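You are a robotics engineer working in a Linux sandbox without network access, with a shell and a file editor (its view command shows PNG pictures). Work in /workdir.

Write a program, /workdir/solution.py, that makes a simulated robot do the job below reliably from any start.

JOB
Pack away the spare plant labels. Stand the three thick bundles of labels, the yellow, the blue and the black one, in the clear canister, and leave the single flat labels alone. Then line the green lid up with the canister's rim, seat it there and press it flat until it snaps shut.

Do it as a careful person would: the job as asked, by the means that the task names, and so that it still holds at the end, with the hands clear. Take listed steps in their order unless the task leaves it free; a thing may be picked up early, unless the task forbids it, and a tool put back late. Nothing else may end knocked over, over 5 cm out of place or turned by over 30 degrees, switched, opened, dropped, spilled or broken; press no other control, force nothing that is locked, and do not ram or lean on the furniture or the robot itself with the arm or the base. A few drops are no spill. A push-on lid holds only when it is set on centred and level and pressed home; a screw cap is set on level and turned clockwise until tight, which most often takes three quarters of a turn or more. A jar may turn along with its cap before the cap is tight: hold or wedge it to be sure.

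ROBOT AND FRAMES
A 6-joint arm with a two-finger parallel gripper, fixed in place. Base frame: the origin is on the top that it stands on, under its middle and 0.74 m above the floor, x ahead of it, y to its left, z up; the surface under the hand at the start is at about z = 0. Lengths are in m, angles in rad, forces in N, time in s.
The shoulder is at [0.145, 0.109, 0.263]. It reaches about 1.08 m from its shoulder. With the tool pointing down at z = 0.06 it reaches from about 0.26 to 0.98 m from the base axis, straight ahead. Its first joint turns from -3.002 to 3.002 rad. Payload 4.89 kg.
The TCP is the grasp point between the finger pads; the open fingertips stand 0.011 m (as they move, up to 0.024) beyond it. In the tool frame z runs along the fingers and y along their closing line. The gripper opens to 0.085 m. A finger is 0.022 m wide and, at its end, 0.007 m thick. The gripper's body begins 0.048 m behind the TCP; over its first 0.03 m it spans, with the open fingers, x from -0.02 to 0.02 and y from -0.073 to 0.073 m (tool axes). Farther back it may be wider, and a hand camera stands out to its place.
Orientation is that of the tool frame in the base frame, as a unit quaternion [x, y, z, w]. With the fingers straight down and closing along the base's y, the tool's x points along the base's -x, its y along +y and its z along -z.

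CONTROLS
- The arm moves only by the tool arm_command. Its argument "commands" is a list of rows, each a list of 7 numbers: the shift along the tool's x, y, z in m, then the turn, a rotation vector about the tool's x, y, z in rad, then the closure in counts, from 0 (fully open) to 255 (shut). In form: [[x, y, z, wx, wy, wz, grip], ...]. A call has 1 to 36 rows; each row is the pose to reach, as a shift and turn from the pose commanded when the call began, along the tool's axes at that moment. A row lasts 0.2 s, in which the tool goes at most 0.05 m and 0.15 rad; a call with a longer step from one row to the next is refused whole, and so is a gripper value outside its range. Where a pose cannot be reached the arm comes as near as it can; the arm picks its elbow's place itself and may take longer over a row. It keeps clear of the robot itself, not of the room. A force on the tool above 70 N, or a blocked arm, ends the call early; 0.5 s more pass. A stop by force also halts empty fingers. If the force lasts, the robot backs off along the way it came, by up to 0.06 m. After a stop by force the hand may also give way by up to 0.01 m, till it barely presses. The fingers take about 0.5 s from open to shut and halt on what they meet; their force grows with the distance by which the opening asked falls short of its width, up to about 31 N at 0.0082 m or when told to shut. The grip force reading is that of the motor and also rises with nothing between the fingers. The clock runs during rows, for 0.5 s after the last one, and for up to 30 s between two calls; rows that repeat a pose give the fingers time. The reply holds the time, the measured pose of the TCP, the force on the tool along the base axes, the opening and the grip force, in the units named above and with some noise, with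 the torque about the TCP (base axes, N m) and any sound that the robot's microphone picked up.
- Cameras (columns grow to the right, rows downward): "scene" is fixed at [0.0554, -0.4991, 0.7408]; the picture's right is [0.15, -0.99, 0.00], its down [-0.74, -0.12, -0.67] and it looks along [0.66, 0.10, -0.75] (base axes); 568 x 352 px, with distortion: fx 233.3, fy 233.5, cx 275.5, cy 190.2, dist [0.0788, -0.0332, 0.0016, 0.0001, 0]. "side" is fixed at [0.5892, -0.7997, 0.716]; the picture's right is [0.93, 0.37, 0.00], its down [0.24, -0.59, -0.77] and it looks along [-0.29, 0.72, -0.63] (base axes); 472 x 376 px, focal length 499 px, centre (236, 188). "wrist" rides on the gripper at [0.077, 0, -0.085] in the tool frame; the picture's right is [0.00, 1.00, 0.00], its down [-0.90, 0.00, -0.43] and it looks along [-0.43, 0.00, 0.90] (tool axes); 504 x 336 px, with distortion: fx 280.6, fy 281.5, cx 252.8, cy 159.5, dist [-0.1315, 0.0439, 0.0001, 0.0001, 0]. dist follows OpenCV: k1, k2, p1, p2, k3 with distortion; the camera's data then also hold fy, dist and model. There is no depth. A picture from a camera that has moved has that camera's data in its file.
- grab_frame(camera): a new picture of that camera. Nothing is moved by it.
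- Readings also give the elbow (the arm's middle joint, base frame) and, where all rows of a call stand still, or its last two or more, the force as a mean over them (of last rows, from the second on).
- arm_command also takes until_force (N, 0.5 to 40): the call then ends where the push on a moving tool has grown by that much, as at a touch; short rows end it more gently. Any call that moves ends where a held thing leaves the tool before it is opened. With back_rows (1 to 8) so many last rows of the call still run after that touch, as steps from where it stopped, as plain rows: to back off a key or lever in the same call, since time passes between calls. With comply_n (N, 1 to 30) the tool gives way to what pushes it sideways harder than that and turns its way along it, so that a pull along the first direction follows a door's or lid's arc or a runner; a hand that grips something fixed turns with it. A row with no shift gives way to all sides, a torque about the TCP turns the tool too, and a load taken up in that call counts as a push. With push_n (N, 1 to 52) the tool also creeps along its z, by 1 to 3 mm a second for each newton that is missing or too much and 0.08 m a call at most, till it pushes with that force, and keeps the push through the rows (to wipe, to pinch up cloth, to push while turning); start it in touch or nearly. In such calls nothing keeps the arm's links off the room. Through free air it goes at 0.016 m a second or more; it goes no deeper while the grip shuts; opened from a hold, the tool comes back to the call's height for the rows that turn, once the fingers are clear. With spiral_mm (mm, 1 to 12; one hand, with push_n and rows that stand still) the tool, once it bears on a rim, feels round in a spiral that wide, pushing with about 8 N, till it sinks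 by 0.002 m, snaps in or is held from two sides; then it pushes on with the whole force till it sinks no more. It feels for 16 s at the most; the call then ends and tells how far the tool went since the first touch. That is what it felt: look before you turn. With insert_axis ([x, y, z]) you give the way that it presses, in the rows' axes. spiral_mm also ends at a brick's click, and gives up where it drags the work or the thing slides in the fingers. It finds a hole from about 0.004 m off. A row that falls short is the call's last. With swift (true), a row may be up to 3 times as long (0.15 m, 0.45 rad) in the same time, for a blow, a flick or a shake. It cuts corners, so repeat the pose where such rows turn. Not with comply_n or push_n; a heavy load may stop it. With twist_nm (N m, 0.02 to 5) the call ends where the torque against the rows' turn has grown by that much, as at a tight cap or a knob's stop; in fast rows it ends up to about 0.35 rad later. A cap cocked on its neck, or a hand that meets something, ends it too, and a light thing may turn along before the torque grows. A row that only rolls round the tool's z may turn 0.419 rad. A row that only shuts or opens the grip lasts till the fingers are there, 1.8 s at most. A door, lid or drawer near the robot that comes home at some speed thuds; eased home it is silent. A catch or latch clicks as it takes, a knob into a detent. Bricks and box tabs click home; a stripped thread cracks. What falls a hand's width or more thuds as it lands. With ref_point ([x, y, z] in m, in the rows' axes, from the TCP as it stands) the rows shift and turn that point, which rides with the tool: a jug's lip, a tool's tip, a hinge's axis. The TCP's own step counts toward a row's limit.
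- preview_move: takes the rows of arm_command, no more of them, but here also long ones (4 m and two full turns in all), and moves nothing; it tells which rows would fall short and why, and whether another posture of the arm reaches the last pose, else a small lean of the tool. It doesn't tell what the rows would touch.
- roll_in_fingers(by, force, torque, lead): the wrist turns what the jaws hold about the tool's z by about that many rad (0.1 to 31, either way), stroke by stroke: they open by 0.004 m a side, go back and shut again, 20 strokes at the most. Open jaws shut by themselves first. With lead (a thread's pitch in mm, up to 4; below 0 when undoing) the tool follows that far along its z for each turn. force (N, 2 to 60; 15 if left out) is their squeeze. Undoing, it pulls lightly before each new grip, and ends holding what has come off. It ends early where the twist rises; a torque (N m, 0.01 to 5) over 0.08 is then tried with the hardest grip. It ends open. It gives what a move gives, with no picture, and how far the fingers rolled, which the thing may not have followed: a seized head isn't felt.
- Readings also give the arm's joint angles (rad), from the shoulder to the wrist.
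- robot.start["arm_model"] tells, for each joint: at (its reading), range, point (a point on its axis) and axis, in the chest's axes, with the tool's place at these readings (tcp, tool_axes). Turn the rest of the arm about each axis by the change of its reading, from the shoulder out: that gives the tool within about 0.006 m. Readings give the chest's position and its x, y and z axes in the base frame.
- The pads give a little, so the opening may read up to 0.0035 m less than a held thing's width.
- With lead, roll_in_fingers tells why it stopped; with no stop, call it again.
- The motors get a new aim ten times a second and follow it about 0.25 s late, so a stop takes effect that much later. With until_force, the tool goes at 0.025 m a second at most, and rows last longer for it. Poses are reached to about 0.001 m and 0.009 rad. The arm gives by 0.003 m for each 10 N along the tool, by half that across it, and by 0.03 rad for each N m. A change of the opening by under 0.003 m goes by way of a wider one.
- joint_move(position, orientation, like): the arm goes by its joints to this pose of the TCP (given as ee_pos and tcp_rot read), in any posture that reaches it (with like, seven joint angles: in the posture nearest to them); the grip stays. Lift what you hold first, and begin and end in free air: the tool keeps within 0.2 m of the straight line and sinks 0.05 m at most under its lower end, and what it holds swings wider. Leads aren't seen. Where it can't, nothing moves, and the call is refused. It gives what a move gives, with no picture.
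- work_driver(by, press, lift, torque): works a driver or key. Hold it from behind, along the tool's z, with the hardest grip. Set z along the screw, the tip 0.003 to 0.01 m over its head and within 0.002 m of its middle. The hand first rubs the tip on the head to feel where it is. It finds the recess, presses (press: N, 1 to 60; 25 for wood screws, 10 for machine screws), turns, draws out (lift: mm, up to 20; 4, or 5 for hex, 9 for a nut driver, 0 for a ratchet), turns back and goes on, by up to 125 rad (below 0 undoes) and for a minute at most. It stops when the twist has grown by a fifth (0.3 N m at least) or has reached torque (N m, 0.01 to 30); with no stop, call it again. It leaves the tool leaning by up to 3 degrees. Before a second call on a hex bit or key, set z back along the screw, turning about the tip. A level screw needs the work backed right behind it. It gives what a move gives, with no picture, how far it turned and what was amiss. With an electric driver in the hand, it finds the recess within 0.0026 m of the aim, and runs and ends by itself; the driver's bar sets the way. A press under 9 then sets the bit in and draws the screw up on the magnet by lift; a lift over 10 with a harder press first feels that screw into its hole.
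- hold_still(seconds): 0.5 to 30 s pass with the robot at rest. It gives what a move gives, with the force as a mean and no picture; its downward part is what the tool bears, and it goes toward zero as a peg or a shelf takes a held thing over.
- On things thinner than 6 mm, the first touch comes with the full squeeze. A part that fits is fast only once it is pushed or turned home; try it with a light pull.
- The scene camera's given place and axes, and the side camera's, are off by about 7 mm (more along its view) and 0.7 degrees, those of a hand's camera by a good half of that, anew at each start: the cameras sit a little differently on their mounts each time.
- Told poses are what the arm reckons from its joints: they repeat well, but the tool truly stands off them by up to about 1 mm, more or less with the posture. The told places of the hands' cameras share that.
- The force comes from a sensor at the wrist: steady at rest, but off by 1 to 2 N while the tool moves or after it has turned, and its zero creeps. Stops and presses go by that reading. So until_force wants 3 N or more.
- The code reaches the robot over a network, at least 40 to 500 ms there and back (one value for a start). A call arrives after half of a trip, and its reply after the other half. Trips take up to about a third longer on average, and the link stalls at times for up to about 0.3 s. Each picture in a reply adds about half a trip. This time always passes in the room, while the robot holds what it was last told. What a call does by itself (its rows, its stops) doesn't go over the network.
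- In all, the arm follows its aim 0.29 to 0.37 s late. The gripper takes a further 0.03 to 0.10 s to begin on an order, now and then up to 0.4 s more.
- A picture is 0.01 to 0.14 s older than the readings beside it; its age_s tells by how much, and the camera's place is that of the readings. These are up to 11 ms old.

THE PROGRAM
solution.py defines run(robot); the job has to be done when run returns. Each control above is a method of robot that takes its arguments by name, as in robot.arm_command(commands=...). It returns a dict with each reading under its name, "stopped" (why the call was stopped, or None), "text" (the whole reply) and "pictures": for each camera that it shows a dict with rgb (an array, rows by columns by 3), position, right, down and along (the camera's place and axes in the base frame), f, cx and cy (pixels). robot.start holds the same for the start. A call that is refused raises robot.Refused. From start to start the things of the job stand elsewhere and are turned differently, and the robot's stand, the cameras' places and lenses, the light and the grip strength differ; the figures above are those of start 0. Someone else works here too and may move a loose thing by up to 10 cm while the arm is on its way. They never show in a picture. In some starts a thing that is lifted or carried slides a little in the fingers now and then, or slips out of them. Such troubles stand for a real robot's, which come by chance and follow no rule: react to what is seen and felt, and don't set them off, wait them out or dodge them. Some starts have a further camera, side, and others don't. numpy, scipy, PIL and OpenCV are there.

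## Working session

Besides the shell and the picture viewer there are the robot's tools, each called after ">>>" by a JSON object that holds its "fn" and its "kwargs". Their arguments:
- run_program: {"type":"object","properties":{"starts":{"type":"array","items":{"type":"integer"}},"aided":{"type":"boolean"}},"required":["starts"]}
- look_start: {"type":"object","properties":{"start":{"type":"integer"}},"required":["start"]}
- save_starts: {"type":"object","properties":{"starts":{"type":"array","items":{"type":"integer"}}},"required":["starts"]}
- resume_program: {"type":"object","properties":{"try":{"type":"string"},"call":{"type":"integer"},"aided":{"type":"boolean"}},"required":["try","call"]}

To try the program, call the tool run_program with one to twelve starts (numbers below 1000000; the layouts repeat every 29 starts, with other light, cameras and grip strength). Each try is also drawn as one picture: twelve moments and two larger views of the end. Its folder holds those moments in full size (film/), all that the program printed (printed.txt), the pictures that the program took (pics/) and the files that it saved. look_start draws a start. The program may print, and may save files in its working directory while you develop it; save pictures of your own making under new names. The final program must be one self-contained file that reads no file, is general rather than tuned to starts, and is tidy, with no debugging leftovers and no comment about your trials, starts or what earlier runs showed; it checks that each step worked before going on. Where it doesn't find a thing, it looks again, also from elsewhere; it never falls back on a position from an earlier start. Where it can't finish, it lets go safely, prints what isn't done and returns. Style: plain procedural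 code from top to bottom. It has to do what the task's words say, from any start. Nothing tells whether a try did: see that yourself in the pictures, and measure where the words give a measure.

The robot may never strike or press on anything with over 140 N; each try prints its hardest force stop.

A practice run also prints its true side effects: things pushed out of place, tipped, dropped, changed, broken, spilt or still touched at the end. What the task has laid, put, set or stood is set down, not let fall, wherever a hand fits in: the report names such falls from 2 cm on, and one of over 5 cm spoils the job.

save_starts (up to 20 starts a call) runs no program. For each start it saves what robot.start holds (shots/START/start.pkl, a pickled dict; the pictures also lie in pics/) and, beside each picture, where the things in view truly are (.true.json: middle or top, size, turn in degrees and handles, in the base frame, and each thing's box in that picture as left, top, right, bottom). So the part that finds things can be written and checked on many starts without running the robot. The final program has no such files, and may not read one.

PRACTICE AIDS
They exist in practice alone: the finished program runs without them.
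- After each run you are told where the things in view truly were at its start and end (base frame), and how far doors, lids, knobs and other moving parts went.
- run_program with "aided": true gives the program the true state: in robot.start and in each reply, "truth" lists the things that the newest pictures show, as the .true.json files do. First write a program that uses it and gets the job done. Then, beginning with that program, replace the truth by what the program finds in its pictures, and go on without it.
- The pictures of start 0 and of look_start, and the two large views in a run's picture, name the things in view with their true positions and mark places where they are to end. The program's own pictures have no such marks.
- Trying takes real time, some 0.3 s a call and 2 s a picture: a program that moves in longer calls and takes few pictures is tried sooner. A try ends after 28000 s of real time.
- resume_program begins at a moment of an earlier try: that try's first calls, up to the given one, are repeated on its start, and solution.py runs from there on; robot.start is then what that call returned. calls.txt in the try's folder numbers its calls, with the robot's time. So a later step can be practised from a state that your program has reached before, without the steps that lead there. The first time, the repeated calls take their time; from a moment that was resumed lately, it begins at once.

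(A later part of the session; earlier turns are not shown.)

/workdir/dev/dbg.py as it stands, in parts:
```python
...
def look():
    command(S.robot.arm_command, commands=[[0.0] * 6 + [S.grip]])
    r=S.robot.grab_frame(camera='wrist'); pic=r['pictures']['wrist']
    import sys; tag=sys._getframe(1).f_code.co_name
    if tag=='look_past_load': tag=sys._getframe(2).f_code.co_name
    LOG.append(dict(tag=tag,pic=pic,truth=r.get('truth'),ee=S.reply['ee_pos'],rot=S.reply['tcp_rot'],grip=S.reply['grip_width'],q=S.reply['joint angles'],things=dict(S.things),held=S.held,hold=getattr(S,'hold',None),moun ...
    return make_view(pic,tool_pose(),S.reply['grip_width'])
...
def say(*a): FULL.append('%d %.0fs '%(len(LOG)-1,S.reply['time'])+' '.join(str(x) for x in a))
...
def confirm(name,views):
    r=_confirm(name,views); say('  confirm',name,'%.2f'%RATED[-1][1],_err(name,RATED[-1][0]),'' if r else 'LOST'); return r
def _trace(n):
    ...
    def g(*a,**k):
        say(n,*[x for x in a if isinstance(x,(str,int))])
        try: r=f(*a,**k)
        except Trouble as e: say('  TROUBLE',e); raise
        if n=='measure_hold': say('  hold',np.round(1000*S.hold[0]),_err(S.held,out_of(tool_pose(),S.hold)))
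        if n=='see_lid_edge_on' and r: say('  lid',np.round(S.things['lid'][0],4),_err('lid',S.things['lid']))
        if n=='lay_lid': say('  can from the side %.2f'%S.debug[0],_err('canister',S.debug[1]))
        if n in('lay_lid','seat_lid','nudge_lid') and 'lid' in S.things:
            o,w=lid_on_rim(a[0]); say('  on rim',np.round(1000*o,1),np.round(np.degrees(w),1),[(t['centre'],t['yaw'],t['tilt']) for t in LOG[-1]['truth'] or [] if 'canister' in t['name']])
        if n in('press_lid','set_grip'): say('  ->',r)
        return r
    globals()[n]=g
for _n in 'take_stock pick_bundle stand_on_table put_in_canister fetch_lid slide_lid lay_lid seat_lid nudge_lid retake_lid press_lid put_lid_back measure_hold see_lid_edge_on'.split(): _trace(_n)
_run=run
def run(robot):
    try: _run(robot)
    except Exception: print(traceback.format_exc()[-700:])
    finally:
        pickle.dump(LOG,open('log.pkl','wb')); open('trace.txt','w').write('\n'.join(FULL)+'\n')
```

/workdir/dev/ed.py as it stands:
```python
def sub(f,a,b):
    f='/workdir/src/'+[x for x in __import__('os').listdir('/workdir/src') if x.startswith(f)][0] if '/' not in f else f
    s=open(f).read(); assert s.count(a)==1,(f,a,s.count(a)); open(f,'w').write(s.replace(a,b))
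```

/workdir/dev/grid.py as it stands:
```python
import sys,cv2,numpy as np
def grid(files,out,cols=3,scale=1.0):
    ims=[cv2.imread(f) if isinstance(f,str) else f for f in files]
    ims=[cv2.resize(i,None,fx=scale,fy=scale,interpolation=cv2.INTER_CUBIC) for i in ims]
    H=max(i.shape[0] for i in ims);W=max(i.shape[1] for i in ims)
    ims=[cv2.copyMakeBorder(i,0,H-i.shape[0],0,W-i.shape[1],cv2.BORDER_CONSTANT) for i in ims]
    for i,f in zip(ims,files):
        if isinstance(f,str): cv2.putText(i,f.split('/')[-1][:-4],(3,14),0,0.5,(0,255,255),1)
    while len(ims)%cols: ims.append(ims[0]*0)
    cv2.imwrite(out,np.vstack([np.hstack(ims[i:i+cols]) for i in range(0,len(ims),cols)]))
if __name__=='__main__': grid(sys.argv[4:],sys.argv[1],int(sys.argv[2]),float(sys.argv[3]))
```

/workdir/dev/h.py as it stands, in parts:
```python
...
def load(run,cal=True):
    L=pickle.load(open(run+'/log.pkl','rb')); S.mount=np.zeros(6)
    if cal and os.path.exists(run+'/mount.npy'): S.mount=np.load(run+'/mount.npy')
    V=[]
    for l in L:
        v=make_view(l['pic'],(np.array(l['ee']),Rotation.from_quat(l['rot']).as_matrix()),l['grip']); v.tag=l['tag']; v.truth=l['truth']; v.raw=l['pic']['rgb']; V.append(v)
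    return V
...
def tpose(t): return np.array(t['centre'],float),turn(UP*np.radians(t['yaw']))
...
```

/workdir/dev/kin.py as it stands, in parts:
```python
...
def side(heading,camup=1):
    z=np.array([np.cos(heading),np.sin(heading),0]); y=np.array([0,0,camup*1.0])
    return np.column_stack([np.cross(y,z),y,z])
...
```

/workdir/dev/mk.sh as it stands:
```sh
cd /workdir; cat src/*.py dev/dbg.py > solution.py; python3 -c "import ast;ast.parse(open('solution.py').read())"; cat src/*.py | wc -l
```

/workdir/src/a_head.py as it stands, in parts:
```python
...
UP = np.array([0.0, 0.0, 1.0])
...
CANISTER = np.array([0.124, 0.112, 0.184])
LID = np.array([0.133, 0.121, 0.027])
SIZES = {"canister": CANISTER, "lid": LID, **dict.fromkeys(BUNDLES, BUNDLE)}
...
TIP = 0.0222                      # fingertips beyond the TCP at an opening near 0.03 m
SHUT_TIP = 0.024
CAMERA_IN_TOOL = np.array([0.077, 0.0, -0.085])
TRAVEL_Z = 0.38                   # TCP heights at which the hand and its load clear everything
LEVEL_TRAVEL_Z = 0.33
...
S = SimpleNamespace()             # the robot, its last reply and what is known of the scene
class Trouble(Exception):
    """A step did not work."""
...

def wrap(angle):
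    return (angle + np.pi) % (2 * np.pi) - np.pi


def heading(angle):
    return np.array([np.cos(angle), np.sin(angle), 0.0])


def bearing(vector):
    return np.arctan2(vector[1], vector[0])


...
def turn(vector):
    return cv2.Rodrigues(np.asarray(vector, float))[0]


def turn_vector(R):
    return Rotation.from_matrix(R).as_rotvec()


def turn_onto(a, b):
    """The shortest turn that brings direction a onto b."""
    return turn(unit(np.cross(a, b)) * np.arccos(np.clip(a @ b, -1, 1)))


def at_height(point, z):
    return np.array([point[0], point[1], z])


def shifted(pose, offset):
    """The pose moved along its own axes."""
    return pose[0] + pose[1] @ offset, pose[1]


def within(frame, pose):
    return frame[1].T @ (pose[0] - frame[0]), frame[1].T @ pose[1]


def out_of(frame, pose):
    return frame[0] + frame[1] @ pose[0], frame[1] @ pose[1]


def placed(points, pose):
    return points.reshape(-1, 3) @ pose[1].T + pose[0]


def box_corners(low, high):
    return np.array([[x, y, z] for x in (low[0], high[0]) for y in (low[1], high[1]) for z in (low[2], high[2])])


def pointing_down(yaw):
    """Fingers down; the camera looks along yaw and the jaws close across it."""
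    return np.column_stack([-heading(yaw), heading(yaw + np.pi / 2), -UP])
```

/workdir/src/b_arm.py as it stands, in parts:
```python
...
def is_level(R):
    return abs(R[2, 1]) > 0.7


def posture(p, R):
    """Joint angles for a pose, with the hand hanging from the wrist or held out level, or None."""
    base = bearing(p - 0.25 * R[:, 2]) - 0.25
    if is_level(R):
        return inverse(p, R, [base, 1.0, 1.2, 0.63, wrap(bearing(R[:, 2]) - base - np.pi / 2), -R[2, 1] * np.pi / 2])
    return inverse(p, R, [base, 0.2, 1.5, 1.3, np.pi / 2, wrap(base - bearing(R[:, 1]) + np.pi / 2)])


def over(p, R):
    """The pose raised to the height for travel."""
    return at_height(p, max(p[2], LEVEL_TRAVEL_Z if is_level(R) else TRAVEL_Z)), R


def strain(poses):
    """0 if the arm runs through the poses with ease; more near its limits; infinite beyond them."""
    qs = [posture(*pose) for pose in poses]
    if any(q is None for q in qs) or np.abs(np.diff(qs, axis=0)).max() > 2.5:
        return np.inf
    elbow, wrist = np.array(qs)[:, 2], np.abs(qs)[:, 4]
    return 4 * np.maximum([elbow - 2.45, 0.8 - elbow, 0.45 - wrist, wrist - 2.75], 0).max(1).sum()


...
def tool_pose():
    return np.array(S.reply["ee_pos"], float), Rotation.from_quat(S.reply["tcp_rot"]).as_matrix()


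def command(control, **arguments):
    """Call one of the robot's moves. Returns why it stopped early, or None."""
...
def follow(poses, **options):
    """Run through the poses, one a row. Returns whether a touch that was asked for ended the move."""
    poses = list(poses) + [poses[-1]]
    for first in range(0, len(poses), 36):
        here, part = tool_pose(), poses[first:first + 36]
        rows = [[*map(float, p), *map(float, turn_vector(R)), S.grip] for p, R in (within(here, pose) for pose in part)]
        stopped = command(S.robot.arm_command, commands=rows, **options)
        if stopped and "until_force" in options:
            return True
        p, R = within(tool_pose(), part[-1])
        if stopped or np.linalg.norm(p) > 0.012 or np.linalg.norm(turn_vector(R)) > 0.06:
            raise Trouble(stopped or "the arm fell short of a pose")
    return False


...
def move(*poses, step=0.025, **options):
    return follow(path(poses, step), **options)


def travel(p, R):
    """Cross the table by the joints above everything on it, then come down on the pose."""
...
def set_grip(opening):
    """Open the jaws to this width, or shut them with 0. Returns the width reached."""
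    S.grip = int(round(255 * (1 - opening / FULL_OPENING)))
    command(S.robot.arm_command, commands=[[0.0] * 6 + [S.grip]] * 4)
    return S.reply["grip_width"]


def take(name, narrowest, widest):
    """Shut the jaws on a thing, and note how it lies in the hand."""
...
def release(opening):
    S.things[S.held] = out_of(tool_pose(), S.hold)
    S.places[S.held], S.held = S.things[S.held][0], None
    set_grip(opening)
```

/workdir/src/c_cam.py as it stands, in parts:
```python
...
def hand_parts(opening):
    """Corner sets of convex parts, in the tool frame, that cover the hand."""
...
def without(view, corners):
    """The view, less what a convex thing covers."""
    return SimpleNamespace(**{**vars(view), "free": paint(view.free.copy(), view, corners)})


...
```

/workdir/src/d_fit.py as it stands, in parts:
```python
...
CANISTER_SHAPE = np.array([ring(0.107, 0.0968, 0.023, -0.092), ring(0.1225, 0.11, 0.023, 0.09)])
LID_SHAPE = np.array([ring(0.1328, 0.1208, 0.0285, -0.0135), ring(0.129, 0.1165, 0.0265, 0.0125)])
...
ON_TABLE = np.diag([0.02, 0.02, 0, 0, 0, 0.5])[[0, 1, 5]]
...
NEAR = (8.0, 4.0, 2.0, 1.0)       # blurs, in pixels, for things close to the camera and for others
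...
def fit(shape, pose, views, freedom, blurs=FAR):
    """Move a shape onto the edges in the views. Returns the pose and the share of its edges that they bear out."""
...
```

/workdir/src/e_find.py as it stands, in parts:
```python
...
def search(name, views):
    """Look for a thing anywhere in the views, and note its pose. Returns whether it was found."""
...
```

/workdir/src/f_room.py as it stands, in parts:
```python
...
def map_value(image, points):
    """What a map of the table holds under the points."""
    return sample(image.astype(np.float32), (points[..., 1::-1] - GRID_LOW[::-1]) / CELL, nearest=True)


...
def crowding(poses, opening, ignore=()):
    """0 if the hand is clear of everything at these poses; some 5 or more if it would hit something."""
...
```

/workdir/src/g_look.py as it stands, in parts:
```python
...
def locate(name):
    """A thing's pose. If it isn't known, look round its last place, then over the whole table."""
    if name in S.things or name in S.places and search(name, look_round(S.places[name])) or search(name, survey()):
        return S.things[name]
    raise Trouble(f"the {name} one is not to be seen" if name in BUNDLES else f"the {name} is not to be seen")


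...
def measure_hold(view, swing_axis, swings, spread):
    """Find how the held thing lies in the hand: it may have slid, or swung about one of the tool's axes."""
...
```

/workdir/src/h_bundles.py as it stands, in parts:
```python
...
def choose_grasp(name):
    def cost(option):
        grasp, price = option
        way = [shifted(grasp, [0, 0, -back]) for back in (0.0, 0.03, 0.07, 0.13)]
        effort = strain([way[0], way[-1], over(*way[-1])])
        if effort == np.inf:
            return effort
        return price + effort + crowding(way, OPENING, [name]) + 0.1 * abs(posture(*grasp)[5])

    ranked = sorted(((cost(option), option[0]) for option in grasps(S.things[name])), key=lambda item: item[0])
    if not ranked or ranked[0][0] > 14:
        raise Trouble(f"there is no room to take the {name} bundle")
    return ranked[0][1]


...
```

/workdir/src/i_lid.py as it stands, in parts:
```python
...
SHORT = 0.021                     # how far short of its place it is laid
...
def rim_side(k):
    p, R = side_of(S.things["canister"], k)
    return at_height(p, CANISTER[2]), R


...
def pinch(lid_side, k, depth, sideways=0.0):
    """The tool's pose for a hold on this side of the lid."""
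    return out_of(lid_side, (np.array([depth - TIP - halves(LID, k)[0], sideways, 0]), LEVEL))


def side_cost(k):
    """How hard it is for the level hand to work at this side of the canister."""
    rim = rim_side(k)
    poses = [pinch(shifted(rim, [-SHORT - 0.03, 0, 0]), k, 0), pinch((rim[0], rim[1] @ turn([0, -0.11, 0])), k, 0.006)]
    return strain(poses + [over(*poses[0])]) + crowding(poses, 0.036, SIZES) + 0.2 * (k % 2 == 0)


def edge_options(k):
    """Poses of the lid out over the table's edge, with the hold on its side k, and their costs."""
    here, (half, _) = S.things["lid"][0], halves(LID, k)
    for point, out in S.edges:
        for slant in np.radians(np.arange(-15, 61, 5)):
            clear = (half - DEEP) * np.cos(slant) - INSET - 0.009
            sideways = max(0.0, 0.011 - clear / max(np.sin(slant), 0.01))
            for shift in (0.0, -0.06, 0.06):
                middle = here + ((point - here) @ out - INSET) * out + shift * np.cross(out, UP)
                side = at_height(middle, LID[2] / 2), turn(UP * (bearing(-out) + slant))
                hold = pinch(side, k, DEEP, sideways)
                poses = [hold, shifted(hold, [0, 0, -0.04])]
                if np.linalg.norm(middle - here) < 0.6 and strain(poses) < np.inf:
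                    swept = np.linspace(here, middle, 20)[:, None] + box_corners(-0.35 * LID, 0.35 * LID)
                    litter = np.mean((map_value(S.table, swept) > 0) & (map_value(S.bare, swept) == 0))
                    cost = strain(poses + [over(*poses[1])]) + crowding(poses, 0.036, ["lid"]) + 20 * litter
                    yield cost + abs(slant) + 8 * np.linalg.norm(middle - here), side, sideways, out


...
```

```bash
cd /workdir; python3 - <<'E'
exec(open('dev/ed.py').read())
sub('b_','''    elbow, wrist = np.array(qs)[:, 2], np.abs(qs)[:, 4]
    return 4 * np.maximum([elbow - 2.45, 0.8 - elbow, 0.45 - wrist, wrist - 2.75], 0).max(1).sum()
''','''    _, _, elbow, slope, wrist, _ = np.transpose(qs)
    folded = np.abs(wrist) - np.where(wrist > 0, np.minimum(2.13 + 0.73 * slope, 2.62), 2.62)
    if folded.max() > 0 or min(np.hypot(*p[:2]) for p, _ in poses) < 0.22:
        return np.inf
    return 4 * np.maximum([elbow - 2.45, 0.8 - elbow, 0.45 - np.abs(wrist), folded + 0.15], 0).max(1).sum()
''')
sub('b_','''more near its limits; infinite beyond them."""''','''more near its limits; infinite beyond them.

    Among the limits is that a wrist folded too far brings the hand against the forearm."""''')
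sub('i_','for shift in (0.0, -0.06, 0.06):','for shift in np.arange(-0.2, 0.21, 0.04):')
E
cat > dev/t15.py <<'E'
exec(open('/workdir/dev/h.py').read())
import json
S.heights=np.zeros((338,475)); S.table=np.zeros((338,475),np.uint8)
for s in range(29):
    T=[t for f in glob.glob('shots/%d/**/*.true.json'%s,recursive=True) for t in (lambda d:d if isinstance(d,list) else d.get('things',d))(json.load(open(f)))]
    c=[t for t in T if 'label can' in t['name']]; l=[t for t in T if 'canister lid' in t['name']]
    if not c: print(s,'none'); continue
    S.things={'canister':tpose(c[0])}
    out=[]
    for k in range(4):
        q=posture(*pinch(rim_side(k),k,0)); cst=side_cost(k)
        out.append('%5s'%('%.2f'%cst if cst<np.inf else '-')+('(%4d)'%np.degrees(q[4]) if q is not None else '      '))
    print(s,np.round(c[0]['centre'][:2],2),' '.join(out),l[0]['centre'][:2] if l else '')
E
python3 dev/t15.py
```

```text
0 [ 0.36 -0.44]     -( 130)     -(-144)     -           -(  74) 
1 [ 0.53 -0.26]  2.42(  -1)  1.31(  61)     -           -       [0.45, 0.19]
2 [ 0.33 -0.54]     -           -           -           -(-149) 
3 [ 0.41 -0.47]  1.33( -42)  0.00(  45)     -           -       [0.594, -0.042]
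4 [ 0.51 -0.12]     -( 101)     -( 160)     -        0.00(  50) [0.45, 0.34]
5 [ 0.38 -0.43]     -           -( -27)  0.20(  50)     -       [0.594, -0.042]
6 [ 0.64 -0.4 ]     -           -           -(-152)  1.56(  -9) 
7 [ 0.42 -0.22]  0.20(  62)  1.00( 111)     -           -       [0.45, 0.19]
8 [ 0.32 -0.32]     -        0.00(  69)  0.68( 119)     -       
9 [ 0.24 -0.5 ]     -           -           -( 163)     -       
10 [ 0.26 -0.58]     -( 157)  0.79( -75)     -           -       
11 [ 0.37 -0.49]  0.49(  49)     -           -           -( -33) [0.594, -0.042]
12 [ 0.61 -0.25]     -        0.36(-140)  1.22(  10)     -       
13 [ 0.28 -0.41]     -(  55)     -( 106)     -( 167)     -       [0.523, -0.113]
14 [ 0.37 -0.55]     -           -( -21)     -(  55)     -       [0.523, -0.113]
15 [ 0.45 -0.44]  0.20(  30)     -           -( 149)  0.74( -96) 
16 [ 0.31 -0.53]     -           -( -43)     -(  45)     -       
17 [ 0.42 -0.43]     -( 148)  0.94( -97)  0.20(  31)     -       [0.594, -0.042]
18 [ 0.42 -0.44]     -(  10)     -           -           -(-149) 
19 [ 0.27 -0.54]     -           -( 134)  0.35(-137)     -       
20 [ 0.32 -0.54]     -( -47)  0.00(  43)     -           -       
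21 [ 0.32 -0.39]     -( 152)     -           -           -(  94) 
22 [ 0.39 -0.47]  0.20(  43)     -           -( 164)  1.33( -50) [0.594, -0.042]
23 [0.59 0.19]     -        1.88( -30)  0.20(  50)     -       
24 [ 0.3 -0.3]     -( 148)     -           -        0.40(  95) [0.594, -0.042]
25 [ 0.36 -0.55]     -           -( -24)     -(  53)     -       
26 [ 0.29 -0.47]     -           -( 147)  1.62( -96)     -       [0.594, -0.042]
27 [ 0.36 -0.51]     -           -( 144)  0.48(-111)     -(  23) [0.559, -0.078]
28 [ 0.27 -0.48]     -           -           -( 156)     -( -59) [0.594, -0.042]
```

```bash
cd /workdir; cat > dev/t16.py <<'E'
exec(open('/workdir/dev/h.py').read())
S.things={'canister':(np.array([0.363,-0.44,0.092]),turn(UP*np.radians(174)))}
k=3; rim=rim_side(k)
poses = [pinch(shifted(rim, [-SHORT - 0.03, 0, 0]), k, 0), pinch((rim[0], rim[1] @ turn([0, -0.11, 0])), k, 0.006)]
for p in poses+[over(*poses[0])]: print(p[0],posture(*p))
E
python3 dev/t16.py
```

```text
[ 0.34902454 -0.57296758  0.184     ] None
[ 0.35503112 -0.5158188   0.17558   ] [-1.39527393  1.40715604  0.37940978  0.10130994  1.29234445 -1.6023145 ]
[ 0.34902454 -0.57296758  0.33      ] None
```

```bash
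cd /workdir; cp src/i_lid.py dev/i_lid_v1.txt; cat > src/i_lid.py <<'E'
# ---------------------------------------------------------------- the lid
#
# The lid is wider than the jaws, so it is slid out over the table's edge and pinched from the side.
# Seated, it stands out too little to be carried there in such a hold. It is therefore first laid on
# the canister short of its place, lined up sideways, and then taken by its very edge and lifted home.
# S.side says from where the hand works: through which pair of walls, which way and at what slant.

LEVEL = np.array([[0.0, 0.0, 1.0], [1.0, 0.0, 0.0], [0.0, 1.0, 0.0]])   # fingers along x, camera to the left
INSET = 0.024                     # how far the lid's middle stays inside the table's edge
DEEP, SHALLOW = 0.014, 0.0035     # how far the fingertips reach over the lid in the two holds
SHORT = 0.021                     # how far short of its place it is laid
SKIRT = 0.0033                    # the thickness of its skirt
SEATED = -0.004                   # its middle above the rim when it is seated


def facing(pose, way):
    """The lid's or canister's pose, turned so that x points in through the working side, along the way."""
    R = pose[1] @ S.side.quarter
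    return pose[0], R if R[:, 0] @ way > 0 else R * [-1, -1, 1]


def note_lid(lid):
    S.things["lid"] = lid[0], lid[1] @ S.side.quarter.T


def halves(size):
    return np.abs(size @ S.side.quarter)[:2] / 2


def rim_frame():
    p, R = facing(S.things["canister"], S.side.way)
    return at_height(p, CANISTER[2]), R


def pinch(lid, depth, sideways=0.0):
    """The tool's pose with the leading corners of the fingertips this far over the lid's working side."""
    slant = S.side.slant
    tips = np.array([depth - halves(LID)[0] - FINGER / 2 * abs(np.sin(slant)), sideways, 0])
    return out_of(lid, (tips - TIP * heading(slant), turn(UP * slant) @ LEVEL))


def side_cost():
    """How hard it is for the level hand to work at the canister from the working side."""
    p, R = rim_frame()
    poses = [pinch((p, R @ turn([0, -0.11, 0])), 0.006), pinch(shifted((p, R), [-SHORT - 0.03, 0, 0]), 0)]
    return strain(poses + [over(*poses[1])]) + crowding(poses, 0.036, SIZES) + 2 * abs(S.side.slant)


def choose_side():
    options = []
    for angle in np.arange(4) * np.pi / 2:
        for slant in np.radians(np.arange(-30, 31, 5)):
            way = S.things["canister"][1] @ heading(angle)
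            S.side = SimpleNamespace(quarter=turn(UP * angle), way=way, slant=slant)
            options.append((side_cost(), S.side))
    cost, S.side = min(options, key=first)
    if cost > 10:
        raise Trouble("there is no room to work beside the canister")


def edge_hold(lid, margin):
    """The cost of a hold on a lid that lies out over the table's edge, and that hold."""
    point, out = max(S.edges, key=lambda edge: (lid[0] - edge[0]) @ edge[1])
    for sideways in (0.0, 0.01, -0.01, 0.02, -0.02):
        hold = pinch(lid, DEEP, sideways)
        corners = placed(np.vstack(hand_parts(0.038)), hold)
        if ((corners[corners[:, 2] < 0.004] - point) @ out).min() > margin:
            poses = [hold, shifted(hold, [0, 0, -0.04])]
            cost = strain(poses + [over(*poses[1])]) + 30 * abs(sideways)
            return (cost + crowding(poses, 0.036, ["lid"]) if cost < np.inf else cost), hold
    return np.inf, None


def edge_places():
    """Poses to which the lid could be slid, each with its cost and the outward direction of its edge."""
    here = S.things["lid"][0]
    for point, out in S.edges:
        for shift in np.arange(-0.2, 0.21, 0.04):
            middle = at_height(here + ((point - here) @ out - INSET) * out + shift * np.cross(out, UP), LID[2] / 2)
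            swept = np.linspace(here, middle, 20)[:, None] + box_corners(-0.35 * LID, 0.35 * LID)
            litter = np.mean((map_value(S.table, swept) > 0) & (map_value(S.bare, swept) == 0))
            length = np.linalg.norm(middle - here)
            for angle in np.radians(np.arange(-20, 61, 8)) if length < 0.6 else ():
                lid = middle, turn(UP * (bearing(-out) + angle - S.side.slant))
                yield edge_hold(lid, 0.011)[0] + 20 * litter + 6 * length + 0.5 * abs(angle), lid, out


def slide_lid():
    """Press two fingertips on the lid, turn it and draw it out over the edge, ending with both on the table."""
    cost, goal, out = min(edge_places(), key=first, default=(np.inf, None, None))
    if cost == np.inf:
        raise Trouble("the lid cannot be brought to an edge within reach")
    start = facing(S.things["lid"], goal[1][:, 0])
    swing = wrap(bearing(goal[1][:, 0]) - bearing(start[1][:, 0]))
    options = []
    for yaw in bearing(out) + np.array([0, np.pi]):
        poses = [(at_height(p, 0.04), pointing_down(angle))
                 for p, angle in ((start[0], yaw - swing), (start[0], yaw), (goal[0], yaw))]
        options.append((strain(poses) + crowding(poses, 0.07, ["lid"]), poses))
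    (p0, R0), (_, R1), (p1, _) = min(options, key=first)[1]
    set_grip(0.07)
    travel(at_height(p0, 0.2), R0)
    if not confirm("lid", [look()]) or np.linalg.norm(S.things["lid"][0] - start[0]) > 0.006:
        raise Trouble("the lid is not where it was")
    move((at_height(p0, 0.06), R0))
    if not move((at_height(p0, 0.03), R0), step=0.004, until_force=5):
        raise Trouble("the fingertips did not meet the lid")
    z = tool_pose()[0][2]
    move((at_height(p0, z), R1), (at_height(p1, z), R1), step=0.01, push_n=8)
    note_lid(goal)
    command(S.robot.arm_command, commands=[[0, 0, -0.015 * row, 0, 0, 0, S.grip] for row in range(1, 6)])
    move((at_height(p1, 0.2) - 0.03 * R1[:, 0], R1))
    if not confirm("lid", [look()]):
        raise Trouble("the lid did not follow the fingers")


def fetch_lid():
    """Take the lid from the side if it lies far enough out over the table's edge, or else slide it there."""
    p, R = S.things["lid"]
    way = (R @ S.side.quarter)[:, 0]
    cost, S.perch = min((edge_hold(facing((p, R), sign * way), 0.006) for sign in (1, -1)), key=first)
    if cost > 5:
        return slide_lid()
    set_grip(0.038)
    travel(*shifted(S.perch, [0, 0, -0.04]))
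    if not see_lid_edge_on(look()) or np.linalg.norm(S.things["lid"][0] - p) > 0.007:
        S.things.pop("lid", None)
        raise Trouble("the lid is not where it was")
    S.things["lid"] = p, R
    move(S.perch, step=0.006)
    take("lid", 0.024, 0.031)


def see_lid_edge_on(view, pitches=(0.0,)):
    """Measure the lid with the level hand in front of it. Returns whether it is seen."""
    p, R = S.things.pop("lid")
    freedom = np.diag([0.004, 0.004, 0.003, 0.05, 0.05, 0.03])
    fits = [fit(LID_SHAPE, (p + 0.05 * pitch * UP, turn(-pitch * view.tool[1][:, 0]) @ R), [view], freedom, NEAR)
            for pitch in pitches]
    pose, support = max(fits, key=lambda item: item[1])
    if support > 0.5:
        S.things["lid"], S.places["lid"] = pose, pose[0]
    return support > 0.5


def put_lid_back():
    """Return the held lid to the table's edge."""
    p, R = S.perch
    travel(p + 0.05 * UP, R)
    move(S.perch, step=0.005)
    release(0.04)
    move(shifted(S.perch, [0, 0, -0.04]), step=0.01)
    S.things.pop("lid")


def lay_lid():
    """Lay the held lid on the canister, short of its place.

    It is rolled to hook its left skirt over the wall, drawn to the right until that bears, and levelled."""
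    rim = rim_frame()
    travel(*pinch(shifted(rim, [-SHORT - 0.03, 0, 0.09]), DEEP))
    view = look()
    measure_hold(view, [1, 0, 0], [0, 0.1, 0.2, 0.3], [0.003, 0.003, 0.003, 0.1, 0.03, 0.03])
    view = without(view, placed(1.1 * LID_SHAPE, out_of(view.tool, S.hold)))
    pose, support = fit(CANISTER_SHAPE, S.things["canister"], [view], 0.2 * ON_TABLE)
    S.debug = support, pose
    if support < 0.3 or np.linalg.norm(pose[0] - S.things["canister"][0]) > 0.008:
        put_lid_back()
        S.things.pop("canister")
        raise Trouble("the canister is not where it was")
    held, hand = facing(S.hold, UP), turn(UP * S.side.slant) @ LEVEL
    hand = hand @ turn_onto(held[1][:, 1], hand[1])
    hook = shifted(held, [0.03, halves(LID)[1] - SKIRT, -LID[2] / 2])[0]
    poses = []
    for gap, z, roll in ((0.006, 0.03, 0.12), (0.006, -0.009, 0.12), (-0.002, -0.009, 0.12),
                         (-0.002, -0.009, 0.0), (0.0012, -0.01, 0.0)):
        R = turn([-roll, 0, 0]) @ hand
        poses.append(out_of(rim, (np.array([0.03 - SHORT, halves(CANISTER)[1] + gap, z]) - R @ hook, R)))
    move(poses[0], step=0.015)
    move(*poses[1:], (at_height(poses[-1][0], CANISTER[2] - 0.0045), poses[-1][1]), step=0.003)
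    release(0.037)
    note_lid(shifted(rim, [-SHORT, 0, SEATED - 0.002]))
    move(shifted(tool_pose(), [0, 0, -0.035]), step=0.007)
    see_lid_edge_on(look())


def lid_on_rim():
    """The lid's offset from the middle of the rim, and its roll, pitch and yaw, as seen from the working side."""
    offset, R = within(rim_frame(), facing(S.things["lid"], S.side.way))
    return offset, turn_vector(R)


def seat_lid():
    """Take the laid lid by its edge, lift its far skirt over the wall and carry it home."""
    def hand(x, z, pitch=0.0, depth=SHALLOW):
        R = turn([0, -pitch, 0])
        return pinch(out_of(rim, (np.array([x, sideways, z]) + R @ [half, 0, LID[2] / 2], R)), depth)

    rim, half, (offset, _) = rim_frame(), halves(LID)[0], lid_on_rim()
    face, sideways, low = offset[0] - half + 0.003, offset[1], SEATED - 0.002 - LID[2] / 2
    home = -halves(CANISTER)[0] - SHALLOW
    move(hand(face, low - 0.003, depth=-0.02))
    set_grip(0)
    move(hand(face, low - 0.003, depth=TIP - SHUT_TIP), hand(face, low, depth=-0.01), step=0.004)
    set_grip(0.036)
    move(hand(face, low), step=0.004)
    note_lid(shifted(rim, [face + half, sideways, SEATED - 0.002]))
    take("lid", 0.017, 0.031)
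    move(hand(face, -0.0065, 0.105), hand(home + 0.002, -0.0065, 0.105), hand(home + 0.003, -0.0065),
         hand(home + 0.003, -0.012), hand(home + 0.002, -0.0175), step=0.003)
    release(0.036)
    move(shifted(tool_pose(), [0, 0, -0.03]), step=0.007)
    see_lid_edge_on(look(), (0.0, 0.09, 0.18))


def nudge_lid():
    """Push the lid on by its near side until its far skirt drops over the wall."""
    offset, _ = lid_on_rim()
    touch = pinch(shifted(rim_frame(), [0, offset[1], -0.009]), (halves(LID) - halves(CANISTER))[0] + TIP - SHUT_TIP)
    move(shifted(touch, [0, 0, -0.03]))
    set_grip(0)
    move(touch, shifted(touch, [0, 0, -0.03]), step=0.003)
    set_grip(0.036)
    see_lid_edge_on(look(), (0.0, -0.09, -0.18))


def retake_lid():
    """Take the lid off the canister again, as deeply as it stands out on the working side."""
    offset, _ = lid_on_rim()
    hold = pinch(facing(S.things["lid"], S.side.way), np.clip(-offset[0], SHALLOW, DEEP))
    move(shifted(hold, [0, 0, -0.025]))
    set_grip(0.04)
    move(hold, step=0.004)
    take("lid", 0.017, 0.031)
    move((hold[0] + 0.04 * UP, hold[1]), step=0.005)


def press_lid():
    """Press the middle of the seated lid until it snaps."""
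    p, R = S.things["canister"]
    R = pointing_down(bearing(p))
    set_grip(0)
    travel(at_height(p, 0.34), R)
    if not confirm("lid", [look()]):
        raise Trouble("the lid is not where it was")
    p = S.things["lid"][0]
    move((at_height(p, 0.23), R))
    move((at_height(p, 0.21), R), step=0.003, until_force=5)
    p, heard = tool_pose()[0], ""
    for force in (20, 30, 40):
        command(S.robot.arm_command, commands=[[0.0] * 6 + [S.grip]] * 8, push_n=force)
        heard += S.reply["text"]
        if "snap" in heard:
            break
    move((at_height(p, 0.34), R))
    return "snap" in heard


def close():
    """One step towards the closed canister. Returns whether the lid has snapped shut."""
    locate("canister")
    if S.held:
        lay_lid()
        return False
    if locate("lid")[0][2] < 0.1:
        choose_side()
        fetch_lid()
        return False
    offset, (roll, pitch, yaw) = lid_on_rim()
    in_line = abs(offset[1]) < 0.005 and abs(roll) < 0.05 and abs(yaw) < 0.07
    flat = abs(pitch) < 0.06 and offset[2] < SEATED + 0.004
    if in_line and flat and abs(offset[0]) < 0.009:
        if press_lid():
            return True
        S.things.pop("lid")
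        return False
    if not is_level(tool_pose()[1]):
        travel(*pinch(shifted(rim_frame(), [offset[0] - 0.03, 0, 0]), 0))
    if in_line and flat and offset[0] < 0:
        seat_lid()
    elif in_line and pitch < -0.05 and offset[0] > -0.01:
        nudge_lid()
    else:
        retake_lid()
    return False


E
python3 - <<'E'
exec(open('dev/ed.py').read())
sub('a_','''SHUT_TIP = 0.024
''','''SHUT_TIP = 0.024
FINGER = 0.022                    # a finger's width
''')
sub('a_','''def wrap(angle):''','''def first(option):
    return option[0]


def wrap(angle):''')
import re
for f in ('b_arm','h_bundles'):
    s=open('src/%s.py'%f).read().replace('key=lambda item: item[0]','key=first').replace('for first in range(0, len(poses), 36)','for k in range(0, len(poses), 36)').replace('poses[first:first + 36]','poses[k:k + 36]'); open('src/%s.py'%f,'w').write(s)
sub('/workdir/dev/dbg.py','lid_on_rim(a[0])','lid_on_rim()')
sub('/workdir/dev/dbg.py',"        if n in('press_lid','set_grip')","        if n=='choose_side': say('  side',round(np.degrees(bearing(S.side.way))),'long' if abs(S.side.quarter[0,0])>0.5 else 'short',round(np.degrees(S.side.slant)),'%.2f'%side_cost())\n        if n in('press_lid','set_grip')")
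sub('/workdir/dev/dbg.py',"'take_stock ","'choose_side take_stock ")
sub('/workdir/dev/dbg.py',"_run=run\n","""_print=print; SAID=[]
def print(*a):
    t=' '.join(map(str,a)); say('PRINT',t[:100])
    if SAID.count(t)<1: _print(t)
    SAID.append(t)
    if SAID.count(t)>3: raise RuntimeError('looping')
_run=run
""")
sub('/workdir/dev/dbg.py',"format_exc()[-700:]","format_exc()[-250:]")
E
cat > dev/t15.py <<'E'
exec(open('/workdir/dev/h.py').read())
import json
S.heights=np.zeros((338,475)); S.table=np.zeros((338,475),np.uint8)
for s in range(29):
    T=[t for f in glob.glob('shots/%d/**/*.true.json'%s,recursive=True) for t in (lambda d:d if isinstance(d,list) else d.get('things',d))(json.load(open(f)))]
    c=[t for t in T if 'label can' in t['name']]
    S.things={'canister':tpose(c[0])}; t=time.time()
    try: choose_side()
    except Trouble as e: print(s,e); continue
    print(s,'%.2f'%side_cost(),'long' if abs(S.side.quarter[0,0])>0.5 else 'short',round(np.degrees(S.side.slant)),np.round(posture(*pinch(rim_frame(),0))[[0,2,4]],2),end=' | ' if s%2==0 else '\n')
print(time.time()-t)
E
python3 dev/t15.py
```

```text
0 0.42 short 10 [-0.82  2.44 -2.25] | 1 0.52 short -15 [-1.16  1.14  0.89]
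2 0.40 short 10 [-0.94  2.2  -2.36] | 3 0.00 short 0 [-1.6   1.11  0.8 ]
4 0.00 short 0 [-1.1   1.63  0.87] | 5 0.00 long 0 [-1.63  1.23  0.88]
6 0.52 long 15 [-0.46  1.92 -2.32] | 7 0.00 long 0 [-1.3   1.51  1.09]
8 0.00 short 0 [-1.53  1.34  1.22] | 9 1.64 long 30 [-1.8   0.93  1.17]
10 0.79 short 0 [-1.59  2.5  -1.32] | 11 0.17 long -5 [-1.69  1.11  0.8 ]
12 0.17 short 5 [-0.28  2.22 -2.32] | 13 0.35 long 10 [-1.79  1.35  1.07]
14 1.16 short -20 [-1.66  2.44 -0.89] | 15 0.00 long 0 [-1.64  1.59  0.53]
16 0.35 long 5 [-1.79  1.03  0.86] | 17 0.00 long 0 [-1.71  1.67  0.54]
18 0.41 short 10 [-0.7   2.31 -2.35] | 19 0.15 long 0 [-1.01  2.27 -2.39]
20 0.00 short 0 [-1.78  1.07  0.76] | 21 0.70 long 20 [-1.78  1.51  0.99]
22 0.00 long 0 [-1.67  1.24  0.76] | 23 0.00 long 0 [-0.32  1.1   0.88]
24 0.40 short 0 [-1.17  1.1   1.67] | 25 1.05 long -30 [-1.75  1.16  0.54]
26 1.17 long -15 [-1.01  2.53 -2.24] | 27 0.23 long -5 [-0.99  2.37 -2.1 ]
28 1.82 short -30 [-1.07  2.53 -2.26] | 0.344759464263916
```

```bash
cd /workdir; sh dev/mk.sh; cat > dev/sum.py <<'E'
import sys,glob,re
pat=sys.argv[2] if len(sys.argv)>2 else r'TROUBLE|LOST|False|side|on rim|hold|->|stand_on|nudge|retake|slide_lid|search \w+ [34] '
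for d in sorted(glob.glob('/workdir/runs/%s_*'%sys.argv[1]),key=lambda r:int(r.split('start')[1])):
    print('==',d.split('/')[-1]); last=None
    for l in open(d+'/trace.txt'):
        l=l.rstrip()
        if re.search(pat,l) and l!=last and 'choose_side' not in l and 'measure_hold' not in l: print(re.sub(r' +',' ',l)[:170])
        last=l
E
```

```text
1290
```

>>> {"fn": "run_program", "kwargs": {"starts": [0,4,9,14], "aided": true}}

```text
start 0: the program ran to its end; ended at 371 s after 186 calls; force stops 0; side effects: none; picture: runs/039_start0/film.png
truly, at the start (base frame, m): bundle of plant labels middle [0.588, -0.18, 0.069], turned -57.0 degrees; label canister middle [0.363, -0.44, 0.092], turned 174.0 degrees; bundle of plant labels middle [0.224, -0.248, 0.069], turned 169.0 degrees; bundle of plant labels middle [0.479, -0.091, 0.069], turned 156.0 degrees
truly, at the end (base frame, m): bundle of plant labels middle [0.365, -0.413, 0.073], turned -97.0 degrees; label canister middle [0.362, -0.443, 0.092], turned 173.0 degrees; bundle of plant labels middle [0.358, -0.47, 0.073], turned 83.0 degrees; bundle of plant labels middle [0.362, -0.442, 0.073], turned 83.0 degrees; canister lid middle [0.362, -0.443, 0.179], turned 173.0 degrees; garden marker middle [0.487, -0.567, 0.009], turned 131.0 degrees; marker cap middle [0.528, -0.532, 0.01], turned 131.0 degrees; plant label middle [0.392, -0.272, 0.001], turned 133.0 degrees; plant label middle [0.413, -0.246, 0.001], turned 140.0 degrees; wooden dibber middle [0.56, -0.373, 0.007], turned -141.0 degrees; plant label middle [0.433, -0.22, 0.001], turned 133.0 degrees; seed packet middle [0.129, -0.395, 0.001], turned -49.0 degrees; plant label middle [0.454, -0.194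, 0.001], turned 138.0 degrees; seed packet middle [0.441, -0.715, 0.02], turned 140.0 degrees; soil block middle [0.115, -0.618, 0.026], turned 131.0 degrees; soil block middle [0.154, -0.663, 0.026], turned 130.0 degrees

start 4: the program ran to its end; ended at 362 s after 184 calls; force stops 0; side effects: none; picture: runs/039_start4/film.png
truly, at the start (base frame, m): bundle of plant labels middle [0.61, 0.147, 0.069], turned -65.0 degrees; label canister middle [0.506, -0.122, 0.092], turned 167.0 degrees; bundle of plant labels middle [0.303, -0.222, 0.069], turned -160.0 degrees; bundle of plant labels middle [0.451, 0.223, 0.069], turned -172.0 degrees; canister lid middle [0.45, 0.34, 0.014], turned 180.0 degrees; plant mister trigger middle [0.829, 0.385, 0.18], turned to -0.0 degrees (shut 0.0, open 20.0)
truly, at the end (base frame, m): bundle of plant labels middle [0.513, -0.09, 0.073], turned -102.0 degrees; label canister middle [0.508, -0.12, 0.092], turned 167.0 degrees; bundle of plant labels middle [0.501, -0.148, 0.073], turned 77.0 degrees; bundle of plant labels middle [0.507, -0.119, 0.073], turned 77.0 degrees; canister lid middle [0.508, -0.12, 0.179], turned -12.0 degrees; plant label middle [0.47, 0.035, 0.001], turned 178.0 degrees; seed packet middle [0.371, -0.238, 0.001], turned -4.0 degrees; plant label middle [0.466, 0.068, 0.001], turned -175.0 degrees; plant label middle [0.462, 0.101, 0.001], turned 178.0 degrees; garden marker middle [0.745, -0.107, 0.009], turned 176.0 degrees; marker cap middle [0.749, -0.053, 0.01], turned 176.0 degrees; soil block middle [0.518, -0.406, 0.026], turned 176.0 degrees; plant label middle [0.458, 0.134, 0.001], turned -177.0 degrees; wooden dibber middle [0.66, 0.083, 0.007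], turned -96.0 degrees; soil block middle [0.578, -0.41, 0.026], turned 175.0 degrees; soil block middle [0.631, -0.414, 0.026], turned 176.0 degrees
truly, parts that move: plant mister trigger turns from 0 (shut) to 20 (open) degrees: -0 at the start, -0 to -0 on the way, -0 at the end; soil blocker plunger slides from 0 (shut) to 53 (open) mm: -0 at the start, -0 to -0 on the way, -0 at the end; seed packet flap turns from 0 (shut) to 180 (open) degrees: 0 at the start, 0 to 0 on the way, 0 at the end

start 9: the program ran to its end; ended at 402 s after 234 calls; force stops 0; side effects: none; picture: runs/039_start9/film.png
truly, at the start (base frame, m): bundle of plant labels middle [0.48, -0.387, 0.069], turned 40.0 degrees; label canister middle [0.244, -0.499, 0.092], turned 24.0 degrees; bundle of plant labels middle [0.269, -0.372, 0.069], turned -138.0 degrees; bundle of plant labels middle [0.465, -0.015, 0.069], turned -146.0 degrees; garden marker middle [0.487, -0.567, 0.009], turned 131.0 degrees; marker cap middle [0.528, -0.532, 0.01], turned 131.0 degrees; plant label middle [0.392, -0.272, 0.001], turned 133.0 degrees; wooden dibber middle [0.56, -0.373, 0.007], turned -141.0 degrees; plant label middle [0.413, -0.246, 0.001], turned 140.0 degrees
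truly, at the end (base frame, m): bundle of plant labels middle [0.5, -0.452, 0.016], turned -90.0 degrees; label canister middle [0.192, -0.511, 0.092], turned 24.0 degrees; bundle of plant labels middle [0.269, -0.372, 0.069], turned -138.0 degrees; bundle of plant labels middle [0.465, -0.015, 0.069], turned -146.0 degrees; marker cap middle [0.528, -0.532, 0.01], turned 131.0 degrees; wooden dibber middle [0.56, -0.373, 0.007], turned -141.0 degrees; garden marker middle [0.487, -0.567, 0.009], turned 131.0 degrees; plant label middle [0.392, -0.272, 0.001], turned 133.0 degrees; plant label middle [0.413, -0.246, 0.001], turned 140.0 degrees; plant label middle [0.433, -0.22, 0.001], turned 133.0 degrees; sponge middle [0.739, -0.371, 0.016]; seed packet middle [0.441, -0.715, 0.02], turned 140.0 degrees; plant label middle [0.454, -0.194, 0.001], turned 138.0 degrees; seed packet middle [0.461, -0.758, 0.001], turned 123.0 degrees; seed packet middle [0.424, -0.764, 0.005], turned 141.0 degrees; seed packet middle [0.382, -0.758, 0.003], turned 79.0 degrees
truly, parts that move: plant mister trigger turns from 0 (shut) to 20 (open) degrees: -0 at the start, -0 to -0 on the way, -0 at the end
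the yellow one slipped out; trying again
the yellow bundle is not where it was; trying again
 run
    try: _run(robot)
         ~~~~^^^^^^^
  File "solution.py", line 1289, in run
    persist(pack, name)
    ~~~~~~~^^^^^^^^^^^^
  File "solution.py", line 1279, in persist
    raise Trouble("too many tries")
<run_path>.Trouble: too many tries

start 14: the program ran to its end; ended at 291 s after 198 calls; force stops 0; side effects: none; picture: runs/039_start14/film.png
truly, at the start (base frame, m): bundle of plant labels middle [0.683, -0.294, 0.069], turned 90.0 degrees; label canister middle [0.369, -0.547, 0.092], turned -126.0 degrees; bundle of plant labels middle [0.197, -0.501, 0.069], turned 167.0 degrees; bundle of plant labels middle [0.291, -0.236, 0.069], turned 175.0 degrees; canister lid middle [0.523, -0.113, 0.014], turned 135.0 degrees; plant label middle [0.383, -0.264, 0.001], turned 138.0 degrees
truly, at the end (base frame, m): bundle of plant labels middle [0.386, -0.406, 0.013], turned -131.0 degrees; label canister middle [0.368, -0.549, 0.092], turned -125.0 degrees; bundle of plant labels middle [0.197, -0.501, 0.069], turned 167.0 degrees; bundle of plant labels middle [0.291, -0.236, 0.069], turned 175.0 degrees; plant label middle [0.383, -0.264, 0.001], turned 138.0 degrees; plant label middle [0.363, -0.291, 0.001], turned 133.0 degrees; plant label middle [0.342, -0.317, 0.001], turned 140.0 degrees; wooden dibber middle [0.49, -0.443, 0.007], turned -141.0 degrees; plant label middle [0.322, -0.343, 0.001], turned 133.0 degrees; canister lid middle [0.523, -0.113, 0.014], turned 135.0 degrees; sponge middle [0.668, -0.442, 0.016]; marker cap middle [0.457, -0.603, 0.01], turned 131.0 degrees; plant mister middle [0.795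, -0.336, 0.112], turned 155.0 degrees; garden marker middle [0.416, -0.638, 0.009], turned 131.0 degrees; plant mister trigger middle [0.823, -0.349, 0.18], turned to -0.0 degrees (shut 0.0, open 20.0)
truly, parts that move: plant mister trigger turns from 0 (shut) to 20 (open) degrees: -0 at the start, -0 to -0 on the way, -0 at the end; seed packet flap turns from 0 (shut) to 180 (open) degrees: 0 at the start, 0 to 0 on the way, 0 at the end
the yellow one slipped out; trying again
the yellow bundle is not where it was; trying again
t
    print(f"{trouble}; trying again")
    ~~~~~^^^^^^^^^^^^^^^^^^^^^^^^^^^^
  File "solution.py", line 1343, in print
    if SAID.count(t)>3: raise RuntimeError('looping')
                        ^^^^^^^^^^^^^^^^^^^^^^^^^^^^^
RuntimeError: looping
```

```bash
cd /workdir; python3 dev/sum.py 039 | head -24; tail -n +9 runs/039_start9/trace.txt | head -60 | cut -c1-120
```

```text
== 039_start0
28 235s side -97 short 10 0.36
28 235s slide_lid
30 269s side -97 short 10 0.36
32 306s hold [-6. -3. 67.] e[ 1 3 -2] y-0.4 t3/1
33 321s can from the side 0.55 e[1 2 0] y-1.5 t0/0
33 321s on rim [-21.4 0.4 -6.1] [0. 0.9 0.5] [([0.362, -0.441, 0.092], 173.0, 0), ([0.365, -0.421, 0.178], 173.0, 0)]
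34 344s on rim [ 0.2 -0.1 -4.2] [-0. 0.6 -0.2] [([0.361, -0.443, 0.092], 173.0, 0), ([0.362, -0.443, 0.18], 172.0, 0)]
35 371s -> True
== 039_start4
28 243s side 77 short 0 0.00
28 243s slide_lid
30 275s side 77 short 0 0.00
32 306s hold [-0. 0. 68.] e[ 2 0 -1] y-1.1 t0/0
33 319s can from the side 0.44 e[4 4 0] y2.8 t0/0
33 319s on rim [-20.8 -0.7 -5.9] [0. 0.3 0.3] [([0.506, -0.123, 0.092], 168.0, 0), ([0.501, -0.144, 0.178], -12.0, 0)]
34 342s on rim [ 5.3 -1.6 -3.9] [0. 0.2 0.2] [([0.507, -0.119, 0.092], 167.0, 0), ([0.507, -0.119, 0.18], -12.0, 0)]
35 362s -> True
== 039_start9
18 114s TROUBLE the yellow one slipped out
21 129s search yellow 3 True 0.78/0.39 [ 0.485 -0.391 0.069] e[0 0 0] y1.8 t0/0
23 154s TROUBLE the yellow one slipped out
26 169s search yellow 3 True 0.79/0.28 [ 0.334 -0.46 0.069] e[ 0 -1 0] y0.4 t0/0
28 185s stand_on_table
16 78s pick_bundle yellow
17 104s   confirm yellow 0.79 e[0 0 0] y0.4 t0/0 
18 108s   confirm yellow 0.78 e[0 0 0] y-1.0 t0/0 
18 112s put_in_canister
18 114s   TROUBLE the yellow one slipped out
18 114s PRINT the yellow one slipped out; trying again
21 129s   search yellow 3 True 0.78/0.39 [ 0.485 -0.391  0.069] e[0 0 0] y1.8 t0/0
21 129s pick_bundle yellow
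22 140s   confirm yellow 0.79 e[ 0 -1  0] y0.1 t0/0 
23 144s   confirm yellow 0.78 e[ 0 -1  0] y-0.7 t0/0 
23 148s put_in_canister
23 154s   TROUBLE the yellow one slipped out
23 154s PRINT the yellow one slipped out; trying again
26 169s   search yellow 3 True 0.79/0.28 [ 0.334 -0.46   0.069] e[ 0 -1  0] y0.4 t0/0
26 169s pick_bundle yellow
27 178s   confirm yellow 0.88 e[0 0 0] y-0.1 t0/0 
28 181s   confirm yellow 0.74 e[-1  0  0] y-0.4 t0/0 
28 185s stand_on_table
29 189s measure_hold
29 189s   hold [-40.  -0.  56.] e[20 -3  4] y0.4 t19/0
29 200s pick_bundle yellow
30 210s   confirm yellow 0.22 e[-31   5  53] y-0.2 t0/90 LOST
30 210s   TROUBLE the yellow bundle is not where it was
30 210s PRINT the yellow bundle is not where it was; trying again
33 227s   search yellow 3 True 0.77/0.42 [ 0.419 -0.452  0.015] e[ 1 -1 -1] y0.7 t89/90
33 227s pick_bundle yellow
34 240s   confirm yellow 0.87 e[ 0 -2 -1] y0.3 t89/90 
35 244s   confirm yellow 0.79 e[-1 -2 -1] y0.4 t89/90 
35 248s stand_on_table
36 253s measure_hold
36 253s   hold [-7.  0. 23.] e[3 0 8] y-0.6 t86/87
36 267s pick_bundle yellow
37 277s   confirm yellow 0.71 e[0 1 8] y-0.1 t0/0 
38 280s   confirm yellow 0.48 e[0 3 8] y-0.9 t0/0 LOST
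38 280s   TROUBLE the yellow bundle is not where it was
38 280s PRINT the yellow bundle is not where it was; trying again
41 298s   search yellow 3 True 0.80/0.38 [ 0.431 -0.452  0.069] e[-1 -1  0] y0.2 t0/0
41 298s pick_bundle yellow
42 307s   confirm yellow 0.83 e[-1 -1  0] y-0.0 t0/0 
43 311s   confirm yellow 0.77 e[ 0 -1  0] y-0.3 t0/0 
43 315s put_in_canister
43 317s   TROUBLE the yellow one slipped out
43 317s PRINT the yellow one slipped out; trying again
46 333s   search yellow 3 True 0.73/0.40 [ 0.513 -0.456  0.015] e[ 1 -1 -1] y0.0 t89/90
46 333s pick_bundle yellow
47 343s   confirm yellow 0.80 e[ 1  0 -1] y0.1 t89/90 
48 346s   confirm yellow 0.67 e[ 0  0 -1] y0.0 t89/90 
48 351s stand_on_table
49 356s measure_hold
49 356s   hold [-5.  0. 15.] e[5 0 1] y0.3 t88/92
49 367s pick_bundle yellow
50 378s   confirm yellow 0.82 e[1 0 1] y0.1 t89/90 
51 381s   confirm yellow 0.69 e[0 0 1] y0.0 t89/90 
51 385s stand_on_table
52 390s measure_hold
52 390s   hold [-5. -0. 16.] e[4 0 1] y0.1 t88/92
52 402s PRINT  run
    try: _run(robot)
         ~~~~^^^^^^^
  File "solution.py", line 1289, in run
```

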